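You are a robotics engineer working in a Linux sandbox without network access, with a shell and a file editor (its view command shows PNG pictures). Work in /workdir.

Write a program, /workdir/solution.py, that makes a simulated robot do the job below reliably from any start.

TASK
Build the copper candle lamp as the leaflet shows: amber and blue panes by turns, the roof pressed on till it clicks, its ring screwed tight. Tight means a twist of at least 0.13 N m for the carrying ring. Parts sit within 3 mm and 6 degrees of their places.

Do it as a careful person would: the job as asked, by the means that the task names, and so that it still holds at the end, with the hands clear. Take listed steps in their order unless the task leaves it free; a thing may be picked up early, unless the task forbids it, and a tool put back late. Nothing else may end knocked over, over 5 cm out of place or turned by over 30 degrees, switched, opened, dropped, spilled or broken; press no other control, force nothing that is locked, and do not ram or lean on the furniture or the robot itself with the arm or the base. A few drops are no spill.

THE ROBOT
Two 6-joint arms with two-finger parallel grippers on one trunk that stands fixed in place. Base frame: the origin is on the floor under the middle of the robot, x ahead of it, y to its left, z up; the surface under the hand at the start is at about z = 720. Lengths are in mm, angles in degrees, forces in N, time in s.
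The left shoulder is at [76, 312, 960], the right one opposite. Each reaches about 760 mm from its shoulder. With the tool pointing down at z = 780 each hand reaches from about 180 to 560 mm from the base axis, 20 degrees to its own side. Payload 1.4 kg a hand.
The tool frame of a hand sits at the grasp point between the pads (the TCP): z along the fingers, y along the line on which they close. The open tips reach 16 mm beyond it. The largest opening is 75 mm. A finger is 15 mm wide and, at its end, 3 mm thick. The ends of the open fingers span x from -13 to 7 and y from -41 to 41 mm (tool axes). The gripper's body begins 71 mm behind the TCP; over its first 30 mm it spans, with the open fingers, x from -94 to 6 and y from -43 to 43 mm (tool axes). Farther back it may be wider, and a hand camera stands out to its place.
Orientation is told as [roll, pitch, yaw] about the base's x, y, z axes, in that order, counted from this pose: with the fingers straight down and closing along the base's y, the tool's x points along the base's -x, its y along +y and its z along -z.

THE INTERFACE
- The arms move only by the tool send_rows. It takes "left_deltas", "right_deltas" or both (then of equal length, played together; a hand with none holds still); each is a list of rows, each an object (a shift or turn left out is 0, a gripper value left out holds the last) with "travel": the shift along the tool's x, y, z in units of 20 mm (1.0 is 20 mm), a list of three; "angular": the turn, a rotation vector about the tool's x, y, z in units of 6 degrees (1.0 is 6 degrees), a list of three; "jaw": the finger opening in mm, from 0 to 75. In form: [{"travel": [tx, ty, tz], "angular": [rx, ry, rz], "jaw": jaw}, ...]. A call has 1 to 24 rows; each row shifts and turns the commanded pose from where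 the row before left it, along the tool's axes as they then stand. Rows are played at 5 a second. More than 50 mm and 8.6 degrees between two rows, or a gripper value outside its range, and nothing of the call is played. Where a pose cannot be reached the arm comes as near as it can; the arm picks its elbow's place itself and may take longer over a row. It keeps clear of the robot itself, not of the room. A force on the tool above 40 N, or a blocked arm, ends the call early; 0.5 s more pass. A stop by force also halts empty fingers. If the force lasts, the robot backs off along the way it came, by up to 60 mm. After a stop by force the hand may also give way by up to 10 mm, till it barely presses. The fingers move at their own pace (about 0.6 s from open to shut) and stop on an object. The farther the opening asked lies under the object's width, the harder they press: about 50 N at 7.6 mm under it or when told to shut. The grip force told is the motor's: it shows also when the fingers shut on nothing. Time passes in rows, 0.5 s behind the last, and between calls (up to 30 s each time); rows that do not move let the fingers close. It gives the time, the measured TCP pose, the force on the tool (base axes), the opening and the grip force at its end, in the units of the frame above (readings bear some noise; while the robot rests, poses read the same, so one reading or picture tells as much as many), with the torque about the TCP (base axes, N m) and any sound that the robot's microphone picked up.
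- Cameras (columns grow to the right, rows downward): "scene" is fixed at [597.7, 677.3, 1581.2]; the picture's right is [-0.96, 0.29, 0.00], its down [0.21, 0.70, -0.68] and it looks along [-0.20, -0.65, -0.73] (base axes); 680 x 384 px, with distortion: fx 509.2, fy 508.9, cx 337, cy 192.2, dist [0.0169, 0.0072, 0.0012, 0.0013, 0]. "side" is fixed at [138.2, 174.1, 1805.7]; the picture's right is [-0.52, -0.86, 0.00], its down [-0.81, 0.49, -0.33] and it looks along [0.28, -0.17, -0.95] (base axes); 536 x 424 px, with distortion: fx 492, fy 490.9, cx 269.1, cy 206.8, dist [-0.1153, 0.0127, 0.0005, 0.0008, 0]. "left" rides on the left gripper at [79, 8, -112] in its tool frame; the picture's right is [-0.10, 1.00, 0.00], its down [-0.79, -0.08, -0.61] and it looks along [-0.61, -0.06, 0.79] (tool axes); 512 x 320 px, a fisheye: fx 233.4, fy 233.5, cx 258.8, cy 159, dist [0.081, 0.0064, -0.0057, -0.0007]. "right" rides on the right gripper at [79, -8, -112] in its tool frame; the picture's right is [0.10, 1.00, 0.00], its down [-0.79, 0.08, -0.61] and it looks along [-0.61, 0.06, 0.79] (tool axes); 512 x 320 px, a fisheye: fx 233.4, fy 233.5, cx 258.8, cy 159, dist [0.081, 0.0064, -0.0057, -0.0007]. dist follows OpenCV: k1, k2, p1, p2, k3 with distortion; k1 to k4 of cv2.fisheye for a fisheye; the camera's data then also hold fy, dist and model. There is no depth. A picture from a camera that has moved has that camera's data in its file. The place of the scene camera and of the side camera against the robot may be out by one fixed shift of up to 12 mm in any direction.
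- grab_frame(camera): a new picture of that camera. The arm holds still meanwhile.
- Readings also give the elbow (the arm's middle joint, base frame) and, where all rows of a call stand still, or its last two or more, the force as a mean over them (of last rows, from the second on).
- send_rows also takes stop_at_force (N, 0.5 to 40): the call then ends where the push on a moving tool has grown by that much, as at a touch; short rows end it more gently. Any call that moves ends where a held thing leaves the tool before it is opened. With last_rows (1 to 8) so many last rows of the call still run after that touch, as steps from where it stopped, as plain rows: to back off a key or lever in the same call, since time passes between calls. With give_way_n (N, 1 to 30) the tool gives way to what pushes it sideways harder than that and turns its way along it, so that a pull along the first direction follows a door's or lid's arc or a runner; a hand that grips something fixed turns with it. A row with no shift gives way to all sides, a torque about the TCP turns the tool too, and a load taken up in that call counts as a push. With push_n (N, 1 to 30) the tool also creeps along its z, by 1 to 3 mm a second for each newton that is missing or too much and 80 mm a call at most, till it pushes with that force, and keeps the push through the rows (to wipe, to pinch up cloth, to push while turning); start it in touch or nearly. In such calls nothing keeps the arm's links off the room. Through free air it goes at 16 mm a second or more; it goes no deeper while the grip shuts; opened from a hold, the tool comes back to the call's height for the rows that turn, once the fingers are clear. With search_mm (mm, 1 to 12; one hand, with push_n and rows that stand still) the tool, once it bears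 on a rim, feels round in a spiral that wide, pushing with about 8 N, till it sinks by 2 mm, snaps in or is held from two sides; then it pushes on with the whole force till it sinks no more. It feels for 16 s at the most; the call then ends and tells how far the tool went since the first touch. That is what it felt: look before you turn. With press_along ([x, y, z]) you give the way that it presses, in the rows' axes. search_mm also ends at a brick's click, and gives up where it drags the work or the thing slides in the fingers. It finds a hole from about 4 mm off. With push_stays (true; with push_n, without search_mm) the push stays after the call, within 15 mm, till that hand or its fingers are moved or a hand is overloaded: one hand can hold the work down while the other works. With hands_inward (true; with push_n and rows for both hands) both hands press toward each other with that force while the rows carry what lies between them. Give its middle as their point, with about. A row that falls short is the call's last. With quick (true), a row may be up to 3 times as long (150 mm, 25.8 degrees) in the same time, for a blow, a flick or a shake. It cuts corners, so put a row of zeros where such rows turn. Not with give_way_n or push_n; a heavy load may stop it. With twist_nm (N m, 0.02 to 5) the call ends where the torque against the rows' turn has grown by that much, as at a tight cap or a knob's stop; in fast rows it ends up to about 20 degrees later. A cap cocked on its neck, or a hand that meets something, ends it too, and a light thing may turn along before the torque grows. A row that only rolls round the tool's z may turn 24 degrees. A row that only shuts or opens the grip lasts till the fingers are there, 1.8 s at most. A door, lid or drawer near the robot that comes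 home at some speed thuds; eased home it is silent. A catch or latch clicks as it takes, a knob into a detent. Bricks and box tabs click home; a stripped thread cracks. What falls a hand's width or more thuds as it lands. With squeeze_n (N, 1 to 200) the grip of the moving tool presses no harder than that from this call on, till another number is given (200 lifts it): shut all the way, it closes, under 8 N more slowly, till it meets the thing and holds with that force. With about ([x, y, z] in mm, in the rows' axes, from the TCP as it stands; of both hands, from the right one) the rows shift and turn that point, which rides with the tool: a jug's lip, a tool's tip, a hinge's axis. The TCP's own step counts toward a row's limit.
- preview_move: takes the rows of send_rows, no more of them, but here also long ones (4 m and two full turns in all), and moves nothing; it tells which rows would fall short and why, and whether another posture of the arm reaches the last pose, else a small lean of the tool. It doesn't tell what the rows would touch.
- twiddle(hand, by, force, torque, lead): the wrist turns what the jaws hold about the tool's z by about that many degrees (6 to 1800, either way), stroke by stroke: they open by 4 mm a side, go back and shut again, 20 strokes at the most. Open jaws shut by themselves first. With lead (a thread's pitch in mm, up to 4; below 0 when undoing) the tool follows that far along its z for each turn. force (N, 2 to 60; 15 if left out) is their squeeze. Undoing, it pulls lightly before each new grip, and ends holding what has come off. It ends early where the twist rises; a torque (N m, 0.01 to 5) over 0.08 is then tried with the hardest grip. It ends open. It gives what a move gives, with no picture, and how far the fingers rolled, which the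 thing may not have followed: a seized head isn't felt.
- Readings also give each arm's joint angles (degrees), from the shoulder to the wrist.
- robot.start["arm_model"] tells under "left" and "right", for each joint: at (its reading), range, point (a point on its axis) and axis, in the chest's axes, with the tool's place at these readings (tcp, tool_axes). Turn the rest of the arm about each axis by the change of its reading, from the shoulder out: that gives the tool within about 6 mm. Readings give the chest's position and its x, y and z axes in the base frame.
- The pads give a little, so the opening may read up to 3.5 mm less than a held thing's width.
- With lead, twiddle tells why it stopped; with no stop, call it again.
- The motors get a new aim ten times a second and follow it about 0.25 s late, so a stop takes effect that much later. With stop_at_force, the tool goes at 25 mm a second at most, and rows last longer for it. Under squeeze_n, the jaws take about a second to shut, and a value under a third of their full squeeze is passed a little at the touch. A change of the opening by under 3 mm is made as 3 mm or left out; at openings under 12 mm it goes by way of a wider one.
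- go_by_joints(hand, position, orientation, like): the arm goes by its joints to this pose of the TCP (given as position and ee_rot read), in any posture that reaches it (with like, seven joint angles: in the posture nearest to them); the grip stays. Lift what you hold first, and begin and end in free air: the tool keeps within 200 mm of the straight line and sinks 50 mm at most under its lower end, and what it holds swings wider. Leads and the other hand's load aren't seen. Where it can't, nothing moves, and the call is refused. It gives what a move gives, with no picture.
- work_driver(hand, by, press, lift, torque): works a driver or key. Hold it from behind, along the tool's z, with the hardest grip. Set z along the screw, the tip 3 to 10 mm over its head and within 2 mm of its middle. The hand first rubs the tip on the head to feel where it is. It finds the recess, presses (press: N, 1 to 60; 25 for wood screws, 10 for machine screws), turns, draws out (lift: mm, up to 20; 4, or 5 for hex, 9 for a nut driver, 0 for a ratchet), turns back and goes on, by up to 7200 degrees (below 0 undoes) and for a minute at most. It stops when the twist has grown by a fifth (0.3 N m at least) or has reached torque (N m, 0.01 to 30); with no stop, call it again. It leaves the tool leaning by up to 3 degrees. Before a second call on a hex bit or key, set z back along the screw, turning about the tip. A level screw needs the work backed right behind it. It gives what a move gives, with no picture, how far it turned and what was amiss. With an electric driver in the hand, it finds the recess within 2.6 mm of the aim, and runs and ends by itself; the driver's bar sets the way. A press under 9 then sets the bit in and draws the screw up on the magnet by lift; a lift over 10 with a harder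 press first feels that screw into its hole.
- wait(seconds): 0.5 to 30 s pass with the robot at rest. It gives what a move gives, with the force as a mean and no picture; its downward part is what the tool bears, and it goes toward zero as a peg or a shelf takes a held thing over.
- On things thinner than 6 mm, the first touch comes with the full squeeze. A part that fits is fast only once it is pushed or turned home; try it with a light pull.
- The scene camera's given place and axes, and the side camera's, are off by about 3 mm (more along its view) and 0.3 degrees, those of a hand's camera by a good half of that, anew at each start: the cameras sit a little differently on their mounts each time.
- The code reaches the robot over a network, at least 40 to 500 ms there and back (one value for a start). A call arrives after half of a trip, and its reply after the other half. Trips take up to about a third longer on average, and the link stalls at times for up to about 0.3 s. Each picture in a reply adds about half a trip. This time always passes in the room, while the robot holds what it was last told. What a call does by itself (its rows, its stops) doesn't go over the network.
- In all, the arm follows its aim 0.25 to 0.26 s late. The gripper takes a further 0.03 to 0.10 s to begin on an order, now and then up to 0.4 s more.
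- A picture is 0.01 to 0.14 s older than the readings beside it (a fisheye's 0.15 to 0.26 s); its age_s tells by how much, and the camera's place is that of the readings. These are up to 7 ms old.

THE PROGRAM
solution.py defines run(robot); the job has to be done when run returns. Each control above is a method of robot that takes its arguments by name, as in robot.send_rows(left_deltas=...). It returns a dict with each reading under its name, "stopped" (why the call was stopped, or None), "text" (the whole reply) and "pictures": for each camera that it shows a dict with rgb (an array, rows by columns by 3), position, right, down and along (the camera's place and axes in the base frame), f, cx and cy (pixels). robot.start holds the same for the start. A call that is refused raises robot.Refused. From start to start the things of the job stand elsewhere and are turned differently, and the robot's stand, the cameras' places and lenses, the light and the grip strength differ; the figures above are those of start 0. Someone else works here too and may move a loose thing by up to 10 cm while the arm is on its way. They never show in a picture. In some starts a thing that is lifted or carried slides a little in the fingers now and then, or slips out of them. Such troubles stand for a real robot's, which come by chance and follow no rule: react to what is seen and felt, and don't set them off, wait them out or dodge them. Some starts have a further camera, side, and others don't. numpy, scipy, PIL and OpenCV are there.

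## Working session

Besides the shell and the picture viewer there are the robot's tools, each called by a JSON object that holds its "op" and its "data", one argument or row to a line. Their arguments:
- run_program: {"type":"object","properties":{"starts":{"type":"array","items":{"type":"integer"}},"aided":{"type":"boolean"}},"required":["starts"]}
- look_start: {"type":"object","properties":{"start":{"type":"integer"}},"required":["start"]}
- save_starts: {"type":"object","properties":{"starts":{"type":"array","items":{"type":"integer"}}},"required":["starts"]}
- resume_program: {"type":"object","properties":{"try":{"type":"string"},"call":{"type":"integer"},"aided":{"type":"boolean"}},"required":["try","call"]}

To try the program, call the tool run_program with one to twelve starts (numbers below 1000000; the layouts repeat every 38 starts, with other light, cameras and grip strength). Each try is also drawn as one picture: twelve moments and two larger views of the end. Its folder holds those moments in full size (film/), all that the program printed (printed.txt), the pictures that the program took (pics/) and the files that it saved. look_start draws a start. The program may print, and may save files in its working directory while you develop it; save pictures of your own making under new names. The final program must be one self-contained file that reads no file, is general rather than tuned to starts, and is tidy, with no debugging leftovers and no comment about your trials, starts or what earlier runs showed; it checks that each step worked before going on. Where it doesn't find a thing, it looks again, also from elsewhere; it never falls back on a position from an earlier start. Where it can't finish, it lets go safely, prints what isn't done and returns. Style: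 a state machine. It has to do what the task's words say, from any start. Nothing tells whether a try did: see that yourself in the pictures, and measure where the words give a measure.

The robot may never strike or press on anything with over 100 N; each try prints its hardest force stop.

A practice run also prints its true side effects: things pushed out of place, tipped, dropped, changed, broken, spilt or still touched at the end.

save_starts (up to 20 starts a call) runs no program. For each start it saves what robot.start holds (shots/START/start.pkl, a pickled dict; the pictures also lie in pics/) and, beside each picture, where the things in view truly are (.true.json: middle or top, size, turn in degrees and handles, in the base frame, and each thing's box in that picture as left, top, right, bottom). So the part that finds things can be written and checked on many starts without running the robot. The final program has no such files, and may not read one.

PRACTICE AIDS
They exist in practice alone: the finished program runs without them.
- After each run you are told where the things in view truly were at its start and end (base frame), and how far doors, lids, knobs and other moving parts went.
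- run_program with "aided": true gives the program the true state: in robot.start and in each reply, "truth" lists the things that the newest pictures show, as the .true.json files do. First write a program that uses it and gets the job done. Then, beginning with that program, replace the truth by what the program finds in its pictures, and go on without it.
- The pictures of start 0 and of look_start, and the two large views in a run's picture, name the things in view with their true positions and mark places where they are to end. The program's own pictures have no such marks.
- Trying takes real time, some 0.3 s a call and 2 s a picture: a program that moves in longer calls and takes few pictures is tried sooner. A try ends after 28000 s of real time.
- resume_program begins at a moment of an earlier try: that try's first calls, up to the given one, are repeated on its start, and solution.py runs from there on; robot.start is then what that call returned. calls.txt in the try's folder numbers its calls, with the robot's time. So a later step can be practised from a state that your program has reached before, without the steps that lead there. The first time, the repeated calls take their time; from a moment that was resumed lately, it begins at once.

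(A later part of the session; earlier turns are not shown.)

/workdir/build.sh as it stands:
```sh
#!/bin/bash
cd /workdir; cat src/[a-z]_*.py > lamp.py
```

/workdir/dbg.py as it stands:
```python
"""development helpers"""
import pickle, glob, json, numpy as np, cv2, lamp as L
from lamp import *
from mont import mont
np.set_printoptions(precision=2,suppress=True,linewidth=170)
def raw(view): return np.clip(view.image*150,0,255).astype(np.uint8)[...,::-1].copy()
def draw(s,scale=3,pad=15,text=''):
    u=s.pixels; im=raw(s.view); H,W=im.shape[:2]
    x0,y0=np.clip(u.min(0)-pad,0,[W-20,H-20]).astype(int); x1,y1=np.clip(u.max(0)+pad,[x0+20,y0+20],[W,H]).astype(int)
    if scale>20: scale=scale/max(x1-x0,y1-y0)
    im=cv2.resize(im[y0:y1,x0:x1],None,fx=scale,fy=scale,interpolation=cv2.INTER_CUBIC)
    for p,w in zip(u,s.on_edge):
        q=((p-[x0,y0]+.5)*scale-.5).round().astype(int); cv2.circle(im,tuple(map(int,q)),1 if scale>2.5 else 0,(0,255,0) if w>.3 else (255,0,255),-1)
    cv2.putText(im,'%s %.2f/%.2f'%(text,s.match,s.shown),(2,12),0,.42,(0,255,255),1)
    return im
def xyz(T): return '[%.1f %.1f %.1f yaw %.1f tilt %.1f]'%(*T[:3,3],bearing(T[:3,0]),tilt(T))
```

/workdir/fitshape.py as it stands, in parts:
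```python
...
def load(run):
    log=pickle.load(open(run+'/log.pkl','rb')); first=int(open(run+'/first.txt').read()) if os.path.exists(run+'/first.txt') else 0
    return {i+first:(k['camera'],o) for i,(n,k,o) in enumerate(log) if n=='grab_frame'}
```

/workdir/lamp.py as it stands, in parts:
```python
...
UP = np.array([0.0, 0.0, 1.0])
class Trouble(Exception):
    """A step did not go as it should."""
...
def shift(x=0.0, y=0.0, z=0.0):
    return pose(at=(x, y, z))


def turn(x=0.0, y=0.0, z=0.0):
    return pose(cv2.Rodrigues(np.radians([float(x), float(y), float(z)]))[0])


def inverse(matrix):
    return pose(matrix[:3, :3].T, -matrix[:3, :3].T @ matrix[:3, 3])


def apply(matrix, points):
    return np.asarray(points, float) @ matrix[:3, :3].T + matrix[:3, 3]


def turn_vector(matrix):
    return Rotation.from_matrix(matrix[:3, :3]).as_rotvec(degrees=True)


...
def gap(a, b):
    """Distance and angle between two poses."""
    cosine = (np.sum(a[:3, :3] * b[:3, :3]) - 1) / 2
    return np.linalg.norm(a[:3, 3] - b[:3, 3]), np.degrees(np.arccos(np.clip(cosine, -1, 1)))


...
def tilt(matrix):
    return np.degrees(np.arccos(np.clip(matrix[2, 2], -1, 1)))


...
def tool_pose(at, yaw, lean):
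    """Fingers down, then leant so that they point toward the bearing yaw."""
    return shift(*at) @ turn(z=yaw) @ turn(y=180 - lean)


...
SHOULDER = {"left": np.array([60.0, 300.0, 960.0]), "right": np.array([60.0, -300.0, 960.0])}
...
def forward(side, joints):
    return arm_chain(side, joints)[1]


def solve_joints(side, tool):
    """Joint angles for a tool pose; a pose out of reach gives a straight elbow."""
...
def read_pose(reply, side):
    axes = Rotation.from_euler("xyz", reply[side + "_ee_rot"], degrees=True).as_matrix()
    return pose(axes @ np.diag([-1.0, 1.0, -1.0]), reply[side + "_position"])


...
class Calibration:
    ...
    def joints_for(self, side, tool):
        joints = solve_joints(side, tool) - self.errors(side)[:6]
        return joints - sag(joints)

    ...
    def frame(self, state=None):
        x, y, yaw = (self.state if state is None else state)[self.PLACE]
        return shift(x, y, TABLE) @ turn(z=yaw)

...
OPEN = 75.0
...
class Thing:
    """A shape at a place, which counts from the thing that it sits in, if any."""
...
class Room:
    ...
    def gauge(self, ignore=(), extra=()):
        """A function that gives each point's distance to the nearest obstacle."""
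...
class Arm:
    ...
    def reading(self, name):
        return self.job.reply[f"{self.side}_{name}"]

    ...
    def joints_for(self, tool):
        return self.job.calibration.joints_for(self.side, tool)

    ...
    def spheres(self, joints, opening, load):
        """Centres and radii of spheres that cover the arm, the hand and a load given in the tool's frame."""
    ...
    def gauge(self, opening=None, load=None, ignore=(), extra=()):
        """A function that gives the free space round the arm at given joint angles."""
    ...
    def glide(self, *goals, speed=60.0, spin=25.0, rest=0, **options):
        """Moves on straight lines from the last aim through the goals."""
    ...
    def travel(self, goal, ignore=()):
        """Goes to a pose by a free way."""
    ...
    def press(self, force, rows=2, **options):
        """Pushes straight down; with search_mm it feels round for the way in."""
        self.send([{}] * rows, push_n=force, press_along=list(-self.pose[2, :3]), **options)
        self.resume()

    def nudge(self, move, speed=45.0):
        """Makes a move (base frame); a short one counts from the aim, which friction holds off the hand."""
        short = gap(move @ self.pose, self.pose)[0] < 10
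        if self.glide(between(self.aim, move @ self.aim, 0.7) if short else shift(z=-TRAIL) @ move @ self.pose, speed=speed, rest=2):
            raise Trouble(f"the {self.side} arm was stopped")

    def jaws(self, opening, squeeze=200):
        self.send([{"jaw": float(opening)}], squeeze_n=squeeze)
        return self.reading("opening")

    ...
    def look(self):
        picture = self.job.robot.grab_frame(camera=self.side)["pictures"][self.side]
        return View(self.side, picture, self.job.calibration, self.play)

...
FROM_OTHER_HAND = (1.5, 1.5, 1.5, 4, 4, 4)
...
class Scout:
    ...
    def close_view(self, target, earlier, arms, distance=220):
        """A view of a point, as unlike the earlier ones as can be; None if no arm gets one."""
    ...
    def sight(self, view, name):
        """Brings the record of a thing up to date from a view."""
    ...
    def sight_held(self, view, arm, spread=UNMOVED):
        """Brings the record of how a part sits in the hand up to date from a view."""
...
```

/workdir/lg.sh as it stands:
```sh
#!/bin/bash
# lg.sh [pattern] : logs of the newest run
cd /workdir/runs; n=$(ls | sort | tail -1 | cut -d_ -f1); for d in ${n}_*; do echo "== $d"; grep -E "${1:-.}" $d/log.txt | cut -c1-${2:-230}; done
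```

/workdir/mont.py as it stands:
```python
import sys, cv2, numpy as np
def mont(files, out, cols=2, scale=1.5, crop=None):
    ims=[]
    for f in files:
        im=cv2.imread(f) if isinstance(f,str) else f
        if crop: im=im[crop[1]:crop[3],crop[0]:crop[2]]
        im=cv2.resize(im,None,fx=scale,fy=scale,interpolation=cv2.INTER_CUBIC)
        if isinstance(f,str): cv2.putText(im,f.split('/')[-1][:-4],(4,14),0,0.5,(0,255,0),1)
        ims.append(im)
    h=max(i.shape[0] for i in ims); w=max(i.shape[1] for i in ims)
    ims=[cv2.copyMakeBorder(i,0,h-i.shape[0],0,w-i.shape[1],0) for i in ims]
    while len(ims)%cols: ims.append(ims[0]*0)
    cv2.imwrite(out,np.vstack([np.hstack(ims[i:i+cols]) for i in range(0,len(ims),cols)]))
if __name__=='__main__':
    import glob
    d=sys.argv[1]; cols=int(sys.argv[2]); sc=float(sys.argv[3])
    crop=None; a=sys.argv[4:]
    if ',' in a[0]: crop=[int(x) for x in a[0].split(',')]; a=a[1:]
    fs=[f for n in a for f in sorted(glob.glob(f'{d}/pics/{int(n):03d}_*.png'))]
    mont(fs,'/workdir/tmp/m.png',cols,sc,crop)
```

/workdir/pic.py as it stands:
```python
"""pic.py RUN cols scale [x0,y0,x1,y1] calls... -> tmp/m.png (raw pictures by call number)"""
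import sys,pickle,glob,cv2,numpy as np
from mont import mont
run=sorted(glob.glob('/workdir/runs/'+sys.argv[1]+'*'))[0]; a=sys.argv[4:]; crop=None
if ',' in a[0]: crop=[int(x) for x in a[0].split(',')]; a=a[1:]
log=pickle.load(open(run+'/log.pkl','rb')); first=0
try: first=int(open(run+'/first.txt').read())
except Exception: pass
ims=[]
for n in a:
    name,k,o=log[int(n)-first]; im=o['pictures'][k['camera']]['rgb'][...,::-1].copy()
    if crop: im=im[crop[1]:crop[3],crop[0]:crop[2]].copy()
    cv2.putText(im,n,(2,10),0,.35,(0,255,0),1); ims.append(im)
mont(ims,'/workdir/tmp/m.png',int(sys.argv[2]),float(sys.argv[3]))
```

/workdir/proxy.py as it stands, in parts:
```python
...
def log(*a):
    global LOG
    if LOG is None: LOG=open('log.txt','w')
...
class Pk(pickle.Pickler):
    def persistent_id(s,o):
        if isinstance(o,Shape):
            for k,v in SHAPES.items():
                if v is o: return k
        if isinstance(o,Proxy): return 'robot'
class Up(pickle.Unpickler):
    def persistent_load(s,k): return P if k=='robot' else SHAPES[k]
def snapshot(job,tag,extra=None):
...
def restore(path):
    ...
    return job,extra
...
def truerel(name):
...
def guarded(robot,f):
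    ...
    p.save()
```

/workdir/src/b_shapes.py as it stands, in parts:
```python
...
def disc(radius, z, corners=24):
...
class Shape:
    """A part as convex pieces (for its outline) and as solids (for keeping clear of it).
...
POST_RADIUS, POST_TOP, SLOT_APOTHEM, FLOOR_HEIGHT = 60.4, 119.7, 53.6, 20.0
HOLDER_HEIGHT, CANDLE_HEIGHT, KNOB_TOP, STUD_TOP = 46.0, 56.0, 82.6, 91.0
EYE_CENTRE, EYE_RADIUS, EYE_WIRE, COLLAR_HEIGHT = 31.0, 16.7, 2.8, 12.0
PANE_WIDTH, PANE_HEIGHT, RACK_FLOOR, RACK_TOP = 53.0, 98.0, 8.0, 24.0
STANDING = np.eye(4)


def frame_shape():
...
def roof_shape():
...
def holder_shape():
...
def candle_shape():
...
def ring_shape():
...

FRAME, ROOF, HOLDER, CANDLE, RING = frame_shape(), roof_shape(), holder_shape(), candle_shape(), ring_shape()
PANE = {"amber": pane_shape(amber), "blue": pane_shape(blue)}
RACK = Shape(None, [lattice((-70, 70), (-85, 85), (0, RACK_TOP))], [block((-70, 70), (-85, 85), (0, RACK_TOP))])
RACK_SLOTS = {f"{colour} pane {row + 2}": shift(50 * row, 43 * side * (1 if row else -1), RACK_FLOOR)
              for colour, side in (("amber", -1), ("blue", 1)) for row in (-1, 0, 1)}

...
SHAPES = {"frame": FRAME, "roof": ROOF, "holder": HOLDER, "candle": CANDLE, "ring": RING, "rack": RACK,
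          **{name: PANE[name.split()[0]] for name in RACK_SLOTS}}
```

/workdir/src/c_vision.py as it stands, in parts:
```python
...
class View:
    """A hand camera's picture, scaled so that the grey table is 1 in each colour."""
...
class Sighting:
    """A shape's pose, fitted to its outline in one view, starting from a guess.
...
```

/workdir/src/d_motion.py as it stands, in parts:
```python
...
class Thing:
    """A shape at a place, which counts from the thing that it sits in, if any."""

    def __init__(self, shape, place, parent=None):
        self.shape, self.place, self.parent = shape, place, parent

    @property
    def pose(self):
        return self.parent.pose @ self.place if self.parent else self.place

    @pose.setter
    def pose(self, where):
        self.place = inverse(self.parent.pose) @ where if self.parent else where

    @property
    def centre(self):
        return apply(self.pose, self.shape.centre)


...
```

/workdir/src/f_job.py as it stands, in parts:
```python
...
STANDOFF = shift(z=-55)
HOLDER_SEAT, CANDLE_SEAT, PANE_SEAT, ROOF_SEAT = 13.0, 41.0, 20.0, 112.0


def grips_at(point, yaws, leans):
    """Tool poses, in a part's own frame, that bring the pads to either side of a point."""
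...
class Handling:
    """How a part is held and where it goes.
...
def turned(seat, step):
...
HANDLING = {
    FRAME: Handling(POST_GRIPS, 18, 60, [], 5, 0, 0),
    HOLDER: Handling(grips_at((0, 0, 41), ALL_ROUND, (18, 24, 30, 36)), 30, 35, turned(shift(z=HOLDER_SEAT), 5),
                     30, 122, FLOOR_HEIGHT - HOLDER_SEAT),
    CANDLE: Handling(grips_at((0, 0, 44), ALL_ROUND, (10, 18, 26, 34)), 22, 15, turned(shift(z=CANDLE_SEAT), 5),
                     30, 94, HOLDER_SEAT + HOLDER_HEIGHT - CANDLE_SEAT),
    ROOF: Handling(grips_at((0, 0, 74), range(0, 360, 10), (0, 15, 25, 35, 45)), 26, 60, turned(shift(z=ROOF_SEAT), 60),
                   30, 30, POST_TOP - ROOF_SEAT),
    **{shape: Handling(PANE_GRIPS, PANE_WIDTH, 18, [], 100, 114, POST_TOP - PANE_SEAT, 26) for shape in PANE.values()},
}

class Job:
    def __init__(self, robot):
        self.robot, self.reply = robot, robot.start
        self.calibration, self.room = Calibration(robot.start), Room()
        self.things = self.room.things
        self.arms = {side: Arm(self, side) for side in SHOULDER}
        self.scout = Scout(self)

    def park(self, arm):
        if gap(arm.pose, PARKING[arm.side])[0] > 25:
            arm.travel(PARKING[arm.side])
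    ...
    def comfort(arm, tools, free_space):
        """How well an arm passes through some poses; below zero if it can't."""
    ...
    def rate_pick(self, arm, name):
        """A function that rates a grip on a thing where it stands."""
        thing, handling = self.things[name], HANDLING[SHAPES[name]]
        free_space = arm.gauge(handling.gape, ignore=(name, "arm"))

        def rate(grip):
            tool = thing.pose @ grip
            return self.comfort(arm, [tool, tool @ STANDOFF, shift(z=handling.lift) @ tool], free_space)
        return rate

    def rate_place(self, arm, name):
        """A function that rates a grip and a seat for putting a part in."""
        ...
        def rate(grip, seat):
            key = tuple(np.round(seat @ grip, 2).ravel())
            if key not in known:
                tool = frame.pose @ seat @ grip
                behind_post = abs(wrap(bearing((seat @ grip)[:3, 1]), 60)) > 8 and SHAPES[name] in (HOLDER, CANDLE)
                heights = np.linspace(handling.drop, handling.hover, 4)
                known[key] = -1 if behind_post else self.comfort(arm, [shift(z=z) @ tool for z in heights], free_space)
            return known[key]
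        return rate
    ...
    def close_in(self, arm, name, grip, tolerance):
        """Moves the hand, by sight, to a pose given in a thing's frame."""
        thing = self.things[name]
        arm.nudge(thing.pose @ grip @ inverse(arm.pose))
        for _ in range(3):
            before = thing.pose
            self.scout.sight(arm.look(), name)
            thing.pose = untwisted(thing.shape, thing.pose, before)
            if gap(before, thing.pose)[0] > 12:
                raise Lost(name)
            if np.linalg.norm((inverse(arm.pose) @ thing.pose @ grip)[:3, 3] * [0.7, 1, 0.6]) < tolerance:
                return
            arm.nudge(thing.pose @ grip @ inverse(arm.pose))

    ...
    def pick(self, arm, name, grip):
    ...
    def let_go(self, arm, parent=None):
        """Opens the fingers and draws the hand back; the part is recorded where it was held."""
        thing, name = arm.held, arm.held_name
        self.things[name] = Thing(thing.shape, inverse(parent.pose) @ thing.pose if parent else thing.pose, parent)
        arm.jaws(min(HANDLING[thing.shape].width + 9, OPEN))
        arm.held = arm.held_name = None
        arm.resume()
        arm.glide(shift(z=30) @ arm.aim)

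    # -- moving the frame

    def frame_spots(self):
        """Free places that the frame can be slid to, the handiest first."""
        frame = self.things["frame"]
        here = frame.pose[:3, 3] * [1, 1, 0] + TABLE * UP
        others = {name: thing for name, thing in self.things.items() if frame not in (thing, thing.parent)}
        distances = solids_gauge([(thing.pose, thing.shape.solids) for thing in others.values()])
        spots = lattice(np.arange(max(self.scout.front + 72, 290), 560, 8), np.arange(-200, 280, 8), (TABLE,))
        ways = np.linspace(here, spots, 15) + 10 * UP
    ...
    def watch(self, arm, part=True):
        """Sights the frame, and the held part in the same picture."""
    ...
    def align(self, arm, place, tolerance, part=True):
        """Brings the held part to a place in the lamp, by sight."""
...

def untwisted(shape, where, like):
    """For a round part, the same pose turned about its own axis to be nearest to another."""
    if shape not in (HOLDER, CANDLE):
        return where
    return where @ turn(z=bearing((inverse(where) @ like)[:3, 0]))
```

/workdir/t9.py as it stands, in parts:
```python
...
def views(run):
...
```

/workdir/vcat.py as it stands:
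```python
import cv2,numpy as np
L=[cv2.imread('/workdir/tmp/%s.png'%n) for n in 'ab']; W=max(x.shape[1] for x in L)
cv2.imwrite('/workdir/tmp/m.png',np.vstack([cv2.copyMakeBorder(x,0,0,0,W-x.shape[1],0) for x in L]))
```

```bash
cd /workdir && python3 - <<'E'
import re
p='src/b_shapes.py'; s=open(p).read()
s=s.replace("""FRAME, ROOF, HOLDER, CANDLE, RING = frame_shape(), roof_shape(), holder_shape(), candle_shape(), ring_shape()
""","""FRAME, ROOF, HOLDER, CANDLE, RING = frame_shape(), roof_shape(), holder_shape(), candle_shape(), ring_shape()
ROOFED_FRAME = Shape(copper, FRAME.pieces + [piece + ROOF_SEAT * UP for piece in ROOF.pieces],
                     np.vstack([FRAME.solids, ROOF.solids + np.eye(7)[2] * ROOF_SEAT]), FRAME.rests,
                     [FRAME.core, ROOF.core + ROOF_SEAT * UP], [disc(92, 0, 18), ROOF.halo + ROOF_SEAT * UP])
""")
s=s.replace("STANDING = np.eye(4)\n","HOLDER_SEAT, CANDLE_SEAT, PANE_SEAT, ROOF_SEAT = 13.0, 41.0, 20.0, 111.0\nSTANDING = np.eye(4)\n")
open(p,'w').write(s)
p='src/f_job.py'; s=open(p).read()
s=s.replace("HOLDER_SEAT, CANDLE_SEAT, PANE_SEAT, ROOF_SEAT = 13.0, 41.0, 20.0, 112.0\n","")
s=s.replace("""(0, 15, 25, 35, 45)), 26, 60, turned(shift(z=ROOF_SEAT), 60),
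                   30, 30, POST_TOP - ROOF_SEAT),
""","""(0, 15, 25, 35, 45)), 28, 60, turned(shift(z=ROOF_SEAT), 60),
                   30, 30, POST_TOP - ROOF_SEAT),
    RING: Handling(grips_at((0, 0, EYE_CENTRE + 4), (0, 180), (0, 10, 20, 30, 40)), 2 * EYE_WIRE, 40,
                   turned(shift(z=ROOF_SEAT + KNOB_TOP), 10), 30, 28, STUD_TOP - KNOB_TOP),
""")
s=s.replace("""

class Job:""","""COLLAR_GRIPS = [shift(z=1.5) @ turn(z=aside) @ turn(x=-90) @ grip for aside in (-16, 0, 16)
                for grip in grips_at((0, 0, 3), (90, -90), (-12, 0, 12, 24))]
LYING = {RING: Handling(COLLAR_GRIPS, 22, 40, [], 30, 0, 0)}


def handling_of(thing):
    return (LYING if tilt(thing.pose) > 45 else HANDLING)[thing.shape]


class Job:""")
s=s.replace("thing, handling = self.things[name], HANDLING[SHAPES[name]]\n        free_space = arm.gauge(handling.gape","thing = self.things[name]\n        handling = handling_of(thing)\n        free_space = arm.gauge(handling.gape")
s=s.replace("thing, handling = self.things[name], HANDLING[SHAPES[name]]\n","thing = self.things[name]\n        handling = handling_of(thing)\n")
s=s.replace("""                known[key] = -1 if behind_post else self.comfort(arm, [shift(z=z) @ tool for z in heights], free_space)
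""","""                way = [shift(z=z) @ tool for z in heights]
                if SHAPES[name] is RING:
                    way += [frame.pose @ turn(z=-angle) @ seat @ grip for angle in (50, 100)]
                known[key] = -1 if behind_post else self.comfort(arm, way, free_space)
""")
s=s.replace("arm.jaws(min(HANDLING[thing.shape].width + 9, OPEN))","arm.jaws(min(arm.reading(\"opening\") + 10, OPEN))")
s=s.replace("""    # -- moving the frame
""","""    def plan_hand_over(self, giver):
        \"\"\"The giver's pose and the taker's grip for passing a part that was lying.\"\"\"
        taker, handling = giver.other, HANDLING[giver.held.shape]
        rate = self.rate_place(taker, giver.held_name)
        grips = [(max(rate(grip, seat) for seat in handling.seats), grip) for grip in handling.grips]
        inward = -np.sign(SHOULDER[giver.side][1])
        choices = []
        samples = np.random.default_rng(0).uniform((300, -200, 830, 0, 0, -120), (480, 200, 1000, 110, 75, 120), (1500, 6))
        for *at, yaw, lean, roll in samples:
            tool = tool_pose(at, inward * yaw, lean) @ turn(z=roll)
            if giver.margin(tool, tool @ STANDOFF) > 8:
                for rating, grip in grips:
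                    other = tool @ giver.held.place @ grip
                    margin = min(taker.margin(other, other @ STANDOFF), giver.margin(tool, tool @ STANDOFF), 25)
                    if rating > 0 and margin > 5:
                        choices.append((rating * margin * (1300 - at[2]), tool, grip))
        room = self.room.gauge()
        for _, tool, grip in sorted(choices, key=lambda choice: -choice[0]):
            points, sizes = giver.spheres(giver.joints_for(tool), giver.reading("opening") + 14, None)
            others, radii = taker.spheres(taker.joints_for(tool @ giver.held.place @ grip), handling.gape, None)
            apart = cdist(points, others) - sizes[:, None] - radii - 20 * (sizes[:, None] + radii > 0)
            if apart.min() > 4 and min((room(points) - sizes).min(), (room(others) - radii).min()) > 35:
                return tool, grip
        raise Trouble(f"the hands find no way to pass the {giver.held_name}")

    def hand_over(self, giver):
        taker, handling = giver.other, HANDLING[giver.held.shape]
        meeting, grip = self.plan_hand_over(giver)
        taker.jaws(handling.gape)
        giver.travel(meeting)
        taker.travel(giver.held.pose @ grip @ STANDOFF)
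        for back in (22, 0, 0):
            self.scout.sight_held(taker.look(), giver, FROM_OTHER_HAND)
            taker.nudge(giver.held.pose @ grip @ shift(z=-back) @ inverse(taker.pose))
        if not -5 < taker.jaws(0, handling.squeeze) - handling.width < 3:
            raise Trouble(f"the fingers did not close on the {giver.held_name}")
        taker.held, taker.held_name = Thing(giver.held.shape, inverse(taker.pose) @ giver.held.pose, taker), giver.held_name
        giver.jaws(giver.reading("opening") + 14)
        giver.held = giver.held_name = None
        giver.glide(giver.aim @ STANDOFF, rest=1)
        self.scout.sight_held(giver.look(), taker, FROM_OTHER_HAND)

    # -- moving the frame
""")
open(p,'w').write(s)
p='proxy.py'; s=open(p).read()
s=s.replace("""            for k,v in SHAPES.items():
                if v is o: return k""","""            for k,v in {**SHAPES,'roofed':ROOFED_FRAME}.items():
                if v is o: return k""").replace("else SHAPES[k]","else {**SHAPES,'roofed':ROOFED_FRAME}[k]")
open(p,'w').write(s)
E
./build.sh; cat > solution.py <<'E'
import sys; sys.path.insert(0,'/workdir')
from proxy import *
def go(p):
  j,seat=restore('/workdir/runs/014_start0/snap_roof.pkl'); arm=j.arms['right']; h=HANDLING[ROOF]
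  j.watch(arm); j.align(arm,shift(z=h.entry+12)@seat,2);  j.align(arm,shift(z=h.entry+4)@seat,1.2)
  def tell(): log(j.reply['right_position'],j.reply['right_ee_rot'],j.reply.get('right_mean force'),j.reply['right_ft_torque']); j.watch(arm)
  arm.press(5,search_mm=4); tell(); snapshot(j,'seated')
  for f in (12,16,20,24,28): arm.press(f,rows=8,give_way_n=2); tell()
  j.let_go(arm,j.things['frame']); arm.other.look(); log('TRUE',truerel('roof')); snapshot(j,'roofed')
def run(robot): guarded(robot,go)
E
```

```text
(no output)
```

{"op": "resume_program", "data": {
  "try": "014_start0",
  "call": 307,
  "aided": true
}}

```text
start 0: the program ran to its end; ended at 491 s after 22 calls; force stops 0; side effects: tl roof is still touched; picture: runs/017_start0/film.png
truly, at the start (base frame, mm): copper frame middle [460.0, -56.0, 780.0], turned -146.0 degrees; candle holder middle [440.0, -229.0, 743.0], turned 93.0 degrees; short candle middle [370.0, 97.0, 750.0], turned 65.0 degrees; amber pane middle [509.0, 236.0, 777.0], turned -113.0 degrees; blue pane middle [474.0, 157.0, 777.0], turned -113.0 degrees; amber pane middle [520.0, 137.0, 777.0], turned -113.0 degrees; blue pane middle [554.0, 216.0, 777.0], turned -113.0 degrees; amber pane middle [600.0, 196.0, 777.0], turned -113.0 degrees; blue pane middle [566.0, 117.0, 777.0], turned -113.0 degrees; copper roof middle [572.0, -253.0, 765.0], turned -90.0 degrees; carrying ring middle [460.0, -386.0, 728.0], turned 161.0 degrees; button peg middle [440.0, 440.0, 748.0], turned 180.0 degrees; button peg middle [490.0, 440.0, 748.0], turned 180.0 degrees; cedar rail middle [545.0, 440.0, 801.0], turned -90.0 degrees; drilled stile middle [390.0, 700.0, 738.0], turned -90.0 degrees; rail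 rack middle [525.0, 440.0, 733.0], turned -90.0 degrees
truly, at the end (base frame, mm): copper frame middle [379.0, 46.0, 780.0], turned -130.0 degrees; candle holder middle [379.0, 46.0, 756.0], turned 99.0 degrees; amber pane middle [430.0, 65.0, 789.0], turned -70.0 degrees; blue pane middle [328.0, 28.0, 789.0], turned -70.0 degrees; amber pane middle [369.0, -7.0, 789.0], turned 170.0 degrees; blue pane middle [389.0, 99.0, 789.0], turned 170.0 degrees; amber pane middle [337.0, 80.0, 789.0], turned -130.0 degrees; blue pane middle [420.0, 11.0, 789.0], turned -130.0 degrees; copper roof middle [379.0, 46.0, 877.0], turned -70.0 degrees; carrying ring middle [460.0, -386.0, 728.0], turned 161.0 degrees; pane rack middle [537.0, 176.0, 732.0], turned -113.0 degrees; button peg middle [440.0, 440.0, 748.0], turned 180.0 degrees; button peg middle [490.0, 440.0, 748.0], turned 180.0 degrees; cedar rail middle [545.0, 440.0, 801.0], turned -90.0 degrees; rail rack middle [525.0, 440.0, 733.0], turned -90.0 degrees; candle lamp leaflet middle [764.0, -36.0, 853.0], turned -89.0 degrees
```

```bash
cd /workdir && ./lg.sh "rel|SOUND|STOP|\] \[|SNAP|TRUE|Error|Trouble|Lost|Refused"
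```

```text
== 017_start0
[308]   see frame 0.86/0.33 [374.1 53.1 718.7 yaw 52.9 tilt 0.2] [379.0, 44.0, 780.0] y-129.0 t0
[308]   rel [-8.2 -1.7 134.1 yaw -0.3 tilt 0.7] F [0.5, 0.3, -1.1] lag [-0.8 -4.3 -2.8] true [-3. -7.] z133.0 t1 ft0
[310]   see frame 0.87/0.31 [374.1 53.3 718.5 yaw 52.9 tilt 0.3] [379.0, 44.0, 780.0] y-129.0 t0
[310]   rel [-2.9 -0.9 132.2 yaw 0.0 tilt 0.1] F [-1.7, -3.0, -3.5] lag [-1.5 -4.4 -4.1] true [ 0. -3.] z131.0 t1 ft0
[312]   see frame 0.87/0.32 [374.1 53.3 718.4 yaw 52.9 tilt 0.4] [379.0, 44.0, 780.0] y-129.0 t0
[312]   rel [1.4 0.2 134.5 yaw 0.5 tilt 0.5] F [-1.1, -2.5, -2.0] lag [-0.6 -3.2 -2.2] true [1. 0.] z133.0 t1 ft0
[314]   see frame 0.93/0.24 [374.1 53.4 718.5 yaw 53.0 tilt 0.5] [379.0, 44.0, 780.0] y-129.0 t0
[314]   rel [0.5 0.6 127.4 yaw 0.4 tilt 0.1] F [-1.4, -2.5, -2.4] lag [-0.7 -3.  -2.5] true [1. 0.] z126.0 t1 ft0
[315] [377.5, 45.3, 916.6] [0.3, -45.9, 39.5] [-1.67, -1.6, 4.31] [0.16, -0.01, -0.02]
[316]   see frame 0.92/0.20 [373.6 54.6 718.4 yaw 51.8 tilt 0.5] [379.0, 45.0, 780.0] y-130.0 t0
[316]   rel [1.3 1.6 113.2 yaw 0.4 tilt 1.3] F [-4.7, -4.2, 6.2] lag [0. 0. 0.] true [1. 2.] z110.0 t2 ft0
[316] SNAP seated
[317] [377.1, 45.2, 915.0] [0.3, -46.1, 39.5] [-3.2, -2.9, 11.08] [0.08, 0.1, -0.05]
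[318]   see frame 0.92/0.20 [373.7 54.8 718.4 yaw 51.7 tilt 0.6] [379.0, 45.0, 780.0] y-130.0 t0
[318]   rel [1.1 1.2 112.6 yaw 0.4 tilt 1.2] F [-3.3, -3.4, 11.4] lag [0. 0. 0.] true [0. 2.] z110.0 t2 ft0
[319] [375.5, 44.8, 913.4] [0.5, -47.1, 39.5] [-3.95, -4.01, 14.4] [0.06, 0.31, 0.03]
[320]   see frame 0.92/0.19 [373.9 55.2 718.3 yaw 52.4 tilt 0.6] [379.0, 46.0, 780.0] y-130.0 t0
[320]   rel [1.1 1.3 111.7 yaw -0.2 tilt 0.2] F [-3.7, -4.2, 14.2] lag [0. 0. 0.] true [0. 0.] z110.0 t1 ft0
[321]   SOUND ['heard: snap']
[321] [374.5, 43.4, 912.0] [1.3, -49.1, 39.2] [-4.1, -5.19, 16.4] [0.04, 0.3, 0.09]
[322]   see frame 0.92/0.19 [374.1 55.5 718.3 yaw 52.6 tilt 0.7] [379.0, 46.0, 780.0] y-130.0 t0
[322]   rel [0.7 1.6 110.8 yaw -0.3 tilt 0.7] F [-5.2, -5.5, 17.0] lag [0. 0. 0.] true [0. 0.] z111.0 t0 ft0
[323] [372.7, 42.8, 909.7] [2.0, -53.1, 38.8] [-4.16, -4.37, 18.27] [-0.12, 0.13, 0.02]
[324]   see frame 0.91/0.19 [374.4 55.8 718.2 yaw 53.5 tilt 0.8] [379.0, 46.0, 780.0] y-130.0 t0
[324]   rel [1.1 2.6 110.7 yaw -0.9 tilt 1.4] F [-1.9, -2.7, 17.1] lag [0. 0. 0.] true [0. 0.] z111.0 t0 ft0
[325] [371.1, 40.9, 903.6] [2.8, -57.9, 38.0] [-3.19, -3.5, 19.77] [-0.2, -0.03, -0.09]
[326]   see frame 0.92/0.19 [374.3 55.8 718.2 yaw 53.2 tilt 0.8] [379.0, 46.0, 780.0] y-130.0 t0
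[326]   rel [1.4 2.8 110.7 yaw -0.4 tilt 1.6] F [-2.8, -2.1, 19.3] lag [0. 0. 0.] true [0. 0.] z111.0 t0 ft0
[329] TRUE [0. 0.] z111.0 t0 ft0
[329] SNAP roofed
```

```bash
cd /workdir && cat > t23.py <<'E'
from dbg import *
def jac(side,q):
    T=forward(side,q); return np.array([np.r_[(forward(side,q+e*.01)-T)[:3,3],np.radians(turn_vector(forward(side,q+e*.01)@inverse(T)))*1000]*100 for e in np.eye(6)])
X=[];Y=[]
for run in ('014_start0','011_start0','011_start22'):
    log=pickle.load(open(f'runs/{run}/log.pkl','rb')); last=None
    for n,k,o in log:
        if n=='grab_frame': continue
        if n=='send_rows' and last and not o['stopped'] and 'push_n' not in k and not last[1]:
            for side in SHOULDER:
                rows=k.get(side+'_deltas')
                if not rows or 'jaw' in rows[0]: continue
                T0=read_pose(last[0],side); T=T0
                for r in rows: T=T@shift(*np.array(r.get('travel',[0,0,0]))*20)@turn(*np.array(r.get('angular',[0,0,0]))*6)
                if gap(T,T0)[0]>25: continue
                q0,qc,q1=[solve_joints(side,x) for x in (T0,T,read_pose(o,side))]
                w=lambda o: np.r_[o.get(side+'_mean force',o[side+'_force']),o[side+'_ft_torque']]
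                Y.append(jac(side,q1)@w(o)-jac(side,q0)@w(last[0])); X.append(q1-qc)
        last=(o,'push_n' in k or o.get('stopped'))
X=np.array(X);Y=np.array(Y);print(len(X))
for i in range(6): print(i,'k %.1f Nmm/deg^2'%(X[:,i]@Y[:,i]/(X[:,i]@X[:,i])),'r %.2f'%np.corrcoef(X[:,i],Y[:,i])[0,1],X[:,i].std().round(2),Y[:,i].std().round(2))
E
python3 t23.py
```

```text
66
0 k 2.6 Nmm/deg^2 r 0.07 0.1 3.5
1 k -0.7 Nmm/deg^2 r -0.02 0.18 7.76
2 k 3.7 Nmm/deg^2 r 0.07 0.3 15.66
3 k -1.5 Nmm/deg^2 r -0.05 0.34 11.73
4 k 1.5 Nmm/deg^2 r 0.19 0.17 1.31
5 k -0.0 Nmm/deg^2 r -0.00 0.18 1.46
```

```bash
cd /workdir && cat >> src/f_job.py <<'E'
E
python3 - <<'E'
p='/workdir/src/f_job.py'; s=open(p).read()
s=s.replace("""

def untwisted(""","""
    def seat_roof(self, arm, seat):
        \"\"\"Lowers the roof over the posts and presses harder and harder until it clicks.\"\"\"
        handling = HANDLING[ROOF]
        self.align(arm, shift(z=handling.entry + 12) @ seat, 2)
        self.align(arm, shift(z=handling.entry + 4) @ seat, 1.2)
        arm.press(5, search_mm=4)
        clicked = arm.heard("snap")
        self.watch(arm)
        start = arm.aim
        for _ in range(14):
            if clicked:
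                break
            force = np.array(arm.reading("force"))
            arm.glide(shift(*0.3 * force[:2], -2.5) @ arm.aim, rest=2)
            clicked = arm.heard("snap")
            print(self.reply['right_position'],self.reply['right_ee_rot'],self.reply.get('right_mean force'),self.reply['right_ft_torque'],(arm.aim-arm.pose)[:3,3])
        arm.glide(shift(z=2) @ start, speed=30, rest=1)
        self.watch(arm)


def untwisted(""")
open(p,'w').write(s)
p='/workdir/src/d_motion.py'; s=open(p).read()
s=s.replace("""    @property
    def joints(self):""","""    def heard(self, sound):
        return sound in (self.job.reply.get("heard") or "")

    @property
    def joints(self):""")
open(p,'w').write(s)
E
./build.sh; cat > solution.py <<'E'
import sys; sys.path.insert(0,'/workdir')
from proxy import *
def go(p):
  j,seat=restore('/workdir/runs/014_start0/snap_roof.pkl'); arm=j.arms['right']; h=HANDLING[ROOF]
  j.watch(arm); j.seat_roof(arm,seat)
  j.let_go(arm,j.things['frame']); del j.things['roof']; j.things['frame'].shape=ROOFED_FRAME
  j.scout.sight(arm.other.look(),'frame'); log('TRUE',truerel('roof')); j.park(arm); snapshot(j,'roofed')
  rate=j.rate_pick(arm,'ring'); g=max(COLLAR_GRIPS,key=rate); log('RATE',rate(g))
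  j.pick(arm,'ring',g); snapshot(j,'ringpicked')
  j.hand_over(arm); snapshot(j,'handed')
def run(robot): guarded(robot,go)
E
```

```text
(no output)
```

{"op": "resume_program", "data": {
  "try": "014_start0",
  "call": 307,
  "aided": true
}}

```text
start 0: the program ran to its end; ended at 488 s after 27 calls; force stops 0; side effects: none; picture: runs/018_start0/film.png
truly, at the start (base frame, mm): copper frame middle [460.0, -56.0, 780.0], turned -146.0 degrees; candle holder middle [440.0, -229.0, 743.0], turned 93.0 degrees; short candle middle [370.0, 97.0, 750.0], turned 65.0 degrees; amber pane middle [509.0, 236.0, 777.0], turned -113.0 degrees; blue pane middle [474.0, 157.0, 777.0], turned -113.0 degrees; amber pane middle [520.0, 137.0, 777.0], turned -113.0 degrees; blue pane middle [554.0, 216.0, 777.0], turned -113.0 degrees; amber pane middle [600.0, 196.0, 777.0], turned -113.0 degrees; blue pane middle [566.0, 117.0, 777.0], turned -113.0 degrees; copper roof middle [572.0, -253.0, 765.0], turned -90.0 degrees; carrying ring middle [460.0, -386.0, 728.0], turned 161.0 degrees; button peg middle [440.0, 440.0, 748.0], turned 180.0 degrees; button peg middle [490.0, 440.0, 748.0], turned 180.0 degrees; cedar rail middle [545.0, 440.0, 801.0], turned -90.0 degrees; drilled stile middle [390.0, 700.0, 738.0], turned -90.0 degrees; rail rack middle [525.0, 440.0, 733.0], turned -90.0 degrees
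truly, at the end (base frame, mm): copper frame middle [379.0, 44.0, 780.0], turned -129.0 degrees; candle holder middle [380.0, 44.0, 756.0], turned 100.0 degrees; short candle middle [380.0, 44.0, 791.0], turned 64.0 degrees; amber pane middle [430.0, 64.0, 789.0], turned -69.0 degrees; blue pane middle [329.0, 25.0, 789.0], turned -69.0 degrees; amber pane middle [370.0, -9.0, 789.0], turned 171.0 degrees; blue pane middle [388.0, 97.0, 789.0], turned 171.0 degrees; amber pane middle [337.0, 78.0, 789.0], turned -129.0 degrees; blue pane middle [421.0, 10.0, 789.0], turned -129.0 degrees; copper roof middle [379.0, 44.0, 877.0], turned -69.0 degrees; carrying ring middle [460.0, -386.0, 728.0], turned 161.0 degrees; button peg middle [440.0, 440.0, 748.0], turned 180.0 degrees; button peg middle [490.0, 440.0, 748.0], turned 180.0 degrees; cedar rail middle [545.0, 440.0, 801.0], turned -90.0 degrees; rail rack middle [525.0, 440.0, 733.0], turned -90.0 degrees; cedar rail middle [605.0, 440.0, 801.0], turned -90.0 degrees
Traceback (most recent call last):
  File "/workdir/lamp.py", line 1073, in sight
    raise Lost(name)
lamp.Lost: the ring is not where it was
```

```bash
cd /workdir && ./lg.sh "\]   rel|ring|jaws|SOUND|STOP|\] \[|SNAP|TRUE|RATE|Error|Trouble|Lost|Refused"
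```

```text
== 018_start0
[308]   see frame 0.86/0.33 [374.1 53.1 718.7 yaw 52.9 tilt 0.2] [379.0, 44.0, 780.0] y-129.0 t0
[308]   rel [-8.2 -1.7 134.1 yaw -0.3 tilt 0.7] F [0.5, 0.3, -1.1] lag [-0.8 -4.3 -2.8] true [-3. -7.] z133.0 t1 ft0
[310]   see frame 0.87/0.31 [374.1 53.3 718.5 yaw 52.9 tilt 0.3] [379.0, 44.0, 780.0] y-129.0 t0
[310]   rel [-2.9 -0.9 132.2 yaw 0.0 tilt 0.1] F [-1.7, -3.0, -3.5] lag [-1.5 -4.4 -4.1] true [ 0. -3.] z131.0 t1 ft0
[312]   see frame 0.87/0.32 [374.1 53.3 718.4 yaw 52.9 tilt 0.4] [379.0, 44.0, 780.0] y-129.0 t0
[312]   rel [1.4 0.2 134.5 yaw 0.5 tilt 0.5] F [-1.1, -2.5, -2.0] lag [-0.6 -3.2 -2.2] true [1. 0.] z133.0 t1 ft0
[314]   see frame 0.93/0.24 [374.1 53.4 718.5 yaw 53.0 tilt 0.5] [379.0, 44.0, 780.0] y-129.0 t0
[314]   rel [0.5 0.6 127.4 yaw 0.3 tilt 0.1] F [-1.4, -2.5, -2.4] lag [-0.7 -3.  -2.5] true [1. 0.] z126.0 t1 ft0
[315]   STOP stopped in row 2 (right hand): it sank and bears again, or is held from two sides; the commanded pose is now the measured one
[316]   see frame 0.92/0.20 [374.2 53.8 718.4 yaw 52.8 tilt 0.6] [379.0, 44.0, 780.0] y-129.0 t0
[316]   rel [1.1 1.7 113.4 yaw 0.0 tilt 1.8] F [0.2, 0.1, 2.7] lag [0. 0. 0.] true [2. 2.] z110.0 t2 ft0
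[317] [378.3, 45.1, 916.9] [0.7, -45.4, 40.3] [-1.72, -1.82, 7.76] [0.02, 0.1, 0.0] [ 0.07 -0.08 -1.31]
[318] [378.1, 45.1, 916.4] [0.7, -45.5, 40.3] [-1.97, -2.36, 9.57] [0.01, 0.14, 0.0] [-0.44 -0.49 -3.33]
[319] [378.0, 44.4, 915.6] [0.7, -45.8, 40.2] [-4.1, -4.33, 11.76] [-0.05, 0.17, 0.03] [-0.95 -0.62 -5.04]
[320] [377.4, 44.3, 914.7] [0.8, -46.1, 40.2] [-4.23, -4.41, 12.99] [-0.06, 0.19, 0.05] [-1.56 -1.56 -6.65]
[321] [378.3, 42.9, 913.9] [1.0, -46.6, 39.9] [-5.88, -5.16, 15.16] [-0.03, 0.19, 0.02] [-2.2  -2.76 -8.33]
[322]   SOUND ['heard: snap']
[322] [376.7, 44.1, 913.7] [1.2, -47.1, 40.0] [-5.34, -5.73, 14.39] [0.17, 0.05, 0.06] [ -3.74  -4.43 -10.62]
[324]   see frame 0.92/0.19 [374.3 54.2 718.3 yaw 54.4 tilt 0.6] [379.0, 44.0, 780.0] y-129.0 t0
[324]   rel [0.0 1.8 111.0 yaw -2.5 tilt 0.8] F [-0.5, -1.4, -5.3] lag [-2.2 -1.8 -3.7] true [0. 0.] z111.0 t0 ft0
[325]   jaws right 37 -> 36.9 N 0.0
[327]   see frame 0.90/0.50 [373.8 54.1 718.4 yaw 52.8 tilt 0.5] [379.0, 44.0, 780.0] y-129.0 t0
[327] TRUE [0. 0.] z111.0 t0 ft0
[328] SNAP roofed
[328] RATE 0.5675315015998625
[330]   jaws right 42 -> 41.8 N 0.0
[332]   see ring 0.52/0.96 [453.6 -406.5 732.9 yaw 164.5 tilt 102.0] [460.0, -386.0, 728.0] y161.0 t102
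[334]   see ring 0.44/0.63 [453.5 -406.7 732.6 yaw 160.3 tilt 102.0] [460.0, -386.0, 728.0] y161.0 t102
    raise Lost(name)
lamp.Lost: the ring is not where it was
```

```bash
cd /workdir && python3 tiles.py 018 2 332 334 && cp tmp/m.png tmp/a.png && python3 pic.py 018 2 1.3 332 334 && cp tmp/m.png tmp/b.png && python3 vcat.py
```

```text
(330, 556, 3)
```

View /workdir/tmp/m.png

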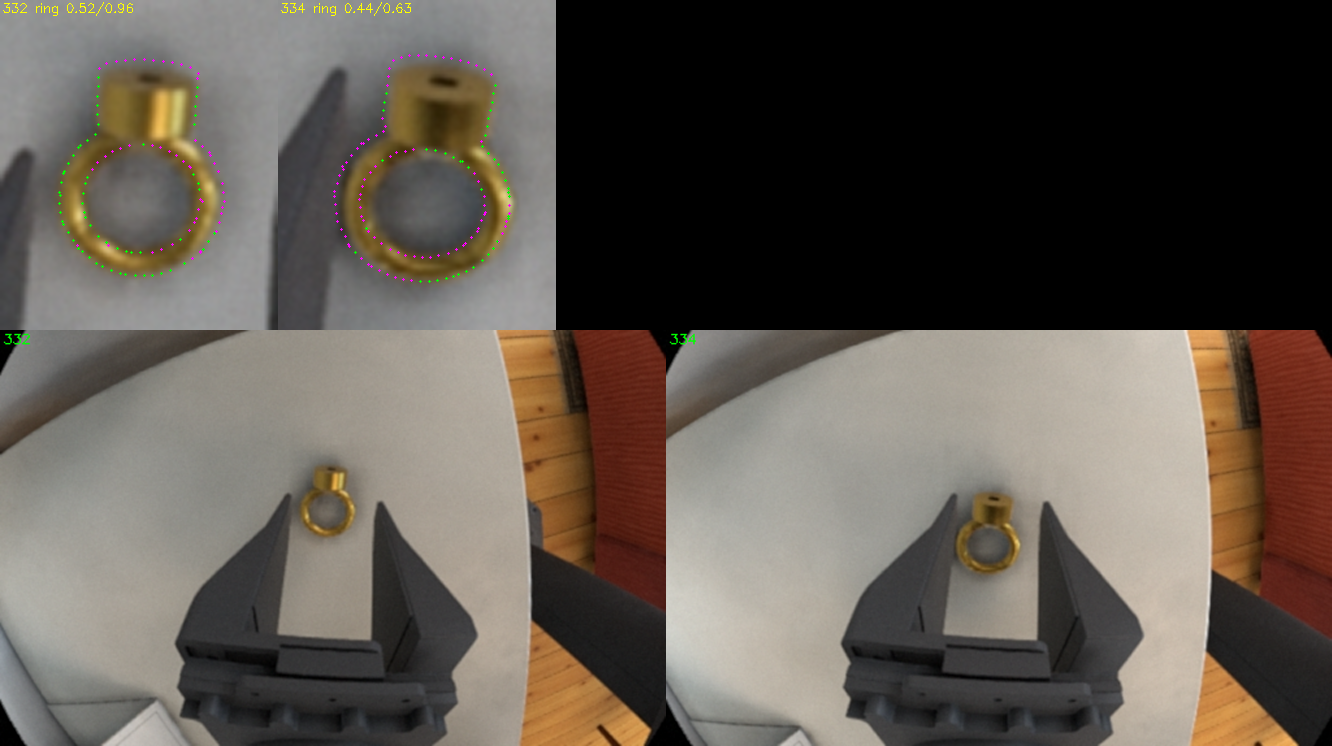

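```bash
cd /workdir && cat t22.py | head -40; cat fitshape.py; cat > t24.py <<'E'
import proxy; from proxy import *
job,_=restore('runs/018_start0/snap_roofed.pkl'); log=pickle.load(open('runs/018_start0/log.pkl','rb'))
for n in (332,334):
    v=View('right',log[n-307][2]['pictures']['right'],job.calibration)
    for sp in ((.4,.4,15,15,15,1.2),(.4,.4,15,15,15,15),(8,8,15,15,15,15)):
        s=Sighting(v,RING,job.things['ring'].pose,sp,(9,6,4,3,2,2)); print(n,'%.2f'%s.match,xyz(s.pose),apply(s.pose,RING.centre),xyz(v.tool))
print(job.calibration.state)
E
python3 t24.py
```

```text
from fitshape import *
obs=[]
j,seat=restore('runs/014_start0/snap_roof.pkl'); F=j.things['frame'].pose
for run,ns in (('runs/015_start0',(308,310,312,314,316)),):
  D=load(run)
  for n in ns:
    o=D[n][1]; v=View('left',o['pictures']['left'],j.calibration,j.arms['left'].play)
    tr={t['name']:t for t in o['truth']}; d=np.subtract(tr['copper roof']['centre'],tr['copper frame']['centre'])
    if n==308: Ff=Sighting(v,FRAME,F,ON_TABLE).pose
    R=shift(*d[:2],d[2]+60-45.5)@Ff@turn(z=wrap(tr['copper roof']['yaw']-tr['copper frame']['yaw'],60))
    obs.append((v,None,R,np.array([1,1,1,.8,.8,.8])))
for run in ('runs/011_start0','runs/011_start22'):
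    j,_=restore(run+'/snap_survey.pkl'); T=j.things['roof'].pose; T=shift(z=720-T[2,3])@shift(*T[:3,3])@turn(z=bearing(T[:3,0])); c=[]
    for n,(side,o) in load(run).items():
        if n>44: break
        v=View(side,o['pictures'][side],j.calibration); s=Sighting(v,ROOF,T,ON_TABLE)
        if s.shown>.75 and s.match>.6: c.append((gap(v.camera,T)[0],n,v))
    for _,n,v in sorted(c)[:5]: obs.append((v,run,T,np.array([.2,.2,.2,1,1,1])))
print(len(obs))
def make(p):
    sk,ez,et,ab,z1,z2,am,zm,at,zt,kr,kt=p
    return [hexagonal((sk,0),(sk,ez)),hexagonal((69,ez),(69,ez+et),(ab,z1)),hexagonal((ab,ez),(ab,z2),(am,zm),(at,zt)),lathed((kr,50),(kr,kt))]
p,P_=fit(make,[62,8,.3,46.6,23.5,32.2,34.6,47.8,7.7,64.9,13,81],np.array([3,2,1,3,3,3,3,3,3,3,1,1.5]),obs,copper)
sh=Shape(copper,make(p),[]); ims=[draw(Sighting(o[0],sh,T,(.01,)*6,(2,)),400) for o,T in zip(obs,P_)]
for o,T in list(zip(obs,P_))[:5]: print((T-o[2])[:3,3], (Sighting(o[0],sh,T,(1.5,1.5,1.5,4,4,4)).pose-o[2])[:3,3])
mont([ims[i] for i in (1,4,5,10)],'tmp/m.png',2,1)
from proxy import *
from scipy.optimize import least_squares
def rays(view,px):
    d=(px-view.middle)/view.focal; b=np.linalg.norm(d,axis=1); a=b.copy()
    for _ in range(8): a=b/(1+a**2*np.polyval(view.distortion[::-1],a**2))
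    return np.c_[d/b[:,None]*np.sin(a)[:,None],np.cos(a)]
def edges(view,shape,T,reach=3):
    pts,ways=silhouette([apply(inverse(view.camera)@T,p) for p in shape.pieces],1.5); px=view.pixels(pts)
    n=unit(view.pixels(pts+ways*.01)-px)[:,::-1]*[1,-1]; off,w=nearest_edges(view,shape.edge_colour,px,n,reach)
    ok=w*view.shown(px+3*n)*view.shown(px-n)>.7
    return rays(view,(px+off[:,None]*n)[ok])
def outside(pieces,local,R):
    ax=unit(R.mean(0)); r=unit(np.cross([0,1,0],ax)); F=np.array([r,np.cross(ax,r),ax]).T
    fl=lambda p:(lambda l:233*l[:,:2]/l[:,2:])(p@F); e=fl(R); D=[]
    for p in pieces:
        f=fl(apply(local,p)); h=f[cv2.convexHull(f.astype(np.float32),returnPoints=False)[:,0]]; n=unit(np.roll(h,-1,0)-h)[:,::-1]*[1,-1]
        D.append(((e[:,None]-h)*n).sum(2).max(1))
    return np.min(D,0)
def fit(make,p0,sd,obs,colour,rounds=3):
    """obs: list of (view,group,T,view spread6); groups share a table pose (x,y,yaw) if group is not None"""
    p=np.array(p0,float); G=sorted({o[1] for o in obs if o[1] is not None}); x=np.r_[p,np.zeros(3*len(G)+6*len(obs))]; n=len(p)
    def poses(x):
        out=[]
        for i,(v,g,T,s) in enumerate(obs):
            if g is not None: a=x[n+3*G.index(g):][:3]; T=shift(a[0],a[1])@T@turn(z=a[2])
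            d=x[n+3*len(G)+6*i:][:6]*s; out.append(shift(*d[3:])@turn_about(T[:3,3],d[:3])@T)
        return out
    for k in range(rounds):
        sh=Shape(colour,make(x[:n]),[]); E=[edges(o[0],sh,T,4 if k==0 else 2.5) for o,T in zip(obs,poses(x))]
        cams=[inverse(o[0].camera) for o in obs]
        def res(x):
            pcs=make(x[:n]); r=[outside(pcs,c@T,R)/.4 if len(R)>5 else np.zeros(len(R)) for c,T,R in zip(cams,poses(x),E)]
            r=np.concatenate(r); r=np.sign(r)*np.sqrt(np.log1p(r**2))
            return np.r_[r,(x[:n]-p0)/sd,x[n+3*len(G):]]
        s=least_squares(res,x,max_nfev=12,diff_step=None); x=s.x
        print(k,'cost %.0f of %d'%(s.cost,len(s.fun)),x[:n].round(1))
    print('sd',np.sqrt(np.diag(np.linalg.inv(s.jac.T@s.jac)))[:n].round(2))
    return x[:n],poses(x)
def load(run):
    log=pickle.load(open(run+'/log.pkl','rb')); first=int(open(run+'/first.txt').read()) if os.path.exists(run+'/first.txt') else 0
    return {i+first:(k['camera'],o) for i,(n,k,o) in enumerate(log) if n=='grab_frame'}
332 0.56 [453.4 -407.5 733.1 yaw 164.6 tilt 102.0] [ 459.91 -383.84  727.91] [459.3 -383.9 794.7 yaw -108.1 tilt 156.5]
332 0.81 [453.4 -404.9 723.8 yaw 162.3 tilt 102.0] [ 460.86 -381.54  718.59] [459.3 -383.9 794.7 yaw -108.1 tilt 156.5]
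332 0.77 [453.7 -404.6 725.3 yaw 162.1 tilt 104.6] [ 461.02 -381.43  719.  ] [459.3 -383.9 794.7 yaw -108.1 tilt 156.5]
334 0.44 [453.2 -407.7 732.7 yaw 160.2 tilt 102.0] [ 461.51 -384.62  727.45] [453.0 -397.9 762.3 yaw -105.8 tilt 156.0]
334 0.80 [453.6 -405.4 724.6 yaw 163.3 tilt 102.0] [ 460.68 -381.86  719.37] [453.0 -397.9 762.3 yaw -105.8 tilt 156.0]
334 0.80 [453.5 -405.3 723.8 yaw 162.4 tilt 101.4] [ 460.81 -381.84  718.88] [453.0 -397.9 762.3 yaw -105.8 tilt 156.0]
[  1.5    1.19  -0.71   3.     0.21  -3.22   0.05   0.22   0.07  -0.82   0.89   0.96   1.1    0.32  -0.19  -0.11  -0.93  -0.77  -0.07   0.07  -0.08   0.1    1.66   1.02
 457.72 -50.5   35.4 ]
```

```bash
cd /workdir && sed -i 's/shift(\*0.3 \* force\[:2\], -2.5)/shift(*0.5 * force[:2], -2.5)/' src/f_job.py && ./build.sh && cat > solution.py <<'E'
import sys; sys.path.insert(0,'/workdir')
from proxy import *
def go(p):
  j,_=restore('/workdir/runs/018_start0/snap_roofed.pkl'); arm=j.arms['right']; views=[]
  for k in range(7):
    views.append(j.scout.close_view(j.things['ring'].centre,views,[arm],185)); log(xyz(views[-1].camera))
  arm.jaws(20); arm.travel(tool_pose((440,-320,770),0,0))
  arm.glide(tool_pose((440,-320,748),0,0),rest=2); log(xyz(arm.pose),arm.reading('position'),arm.reading('force'))
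  for z in range(744,720,-3):
    arm.glide(tool_pose((440,-320,z),0,0),rest=2); log(z,xyz(arm.pose),arm.reading('position'),arm.reading('force'))
  arm.glide(tool_pose((440,-320,790),0,0))
def run(robot): guarded(robot,go)
E
```

```text
(no output)
```

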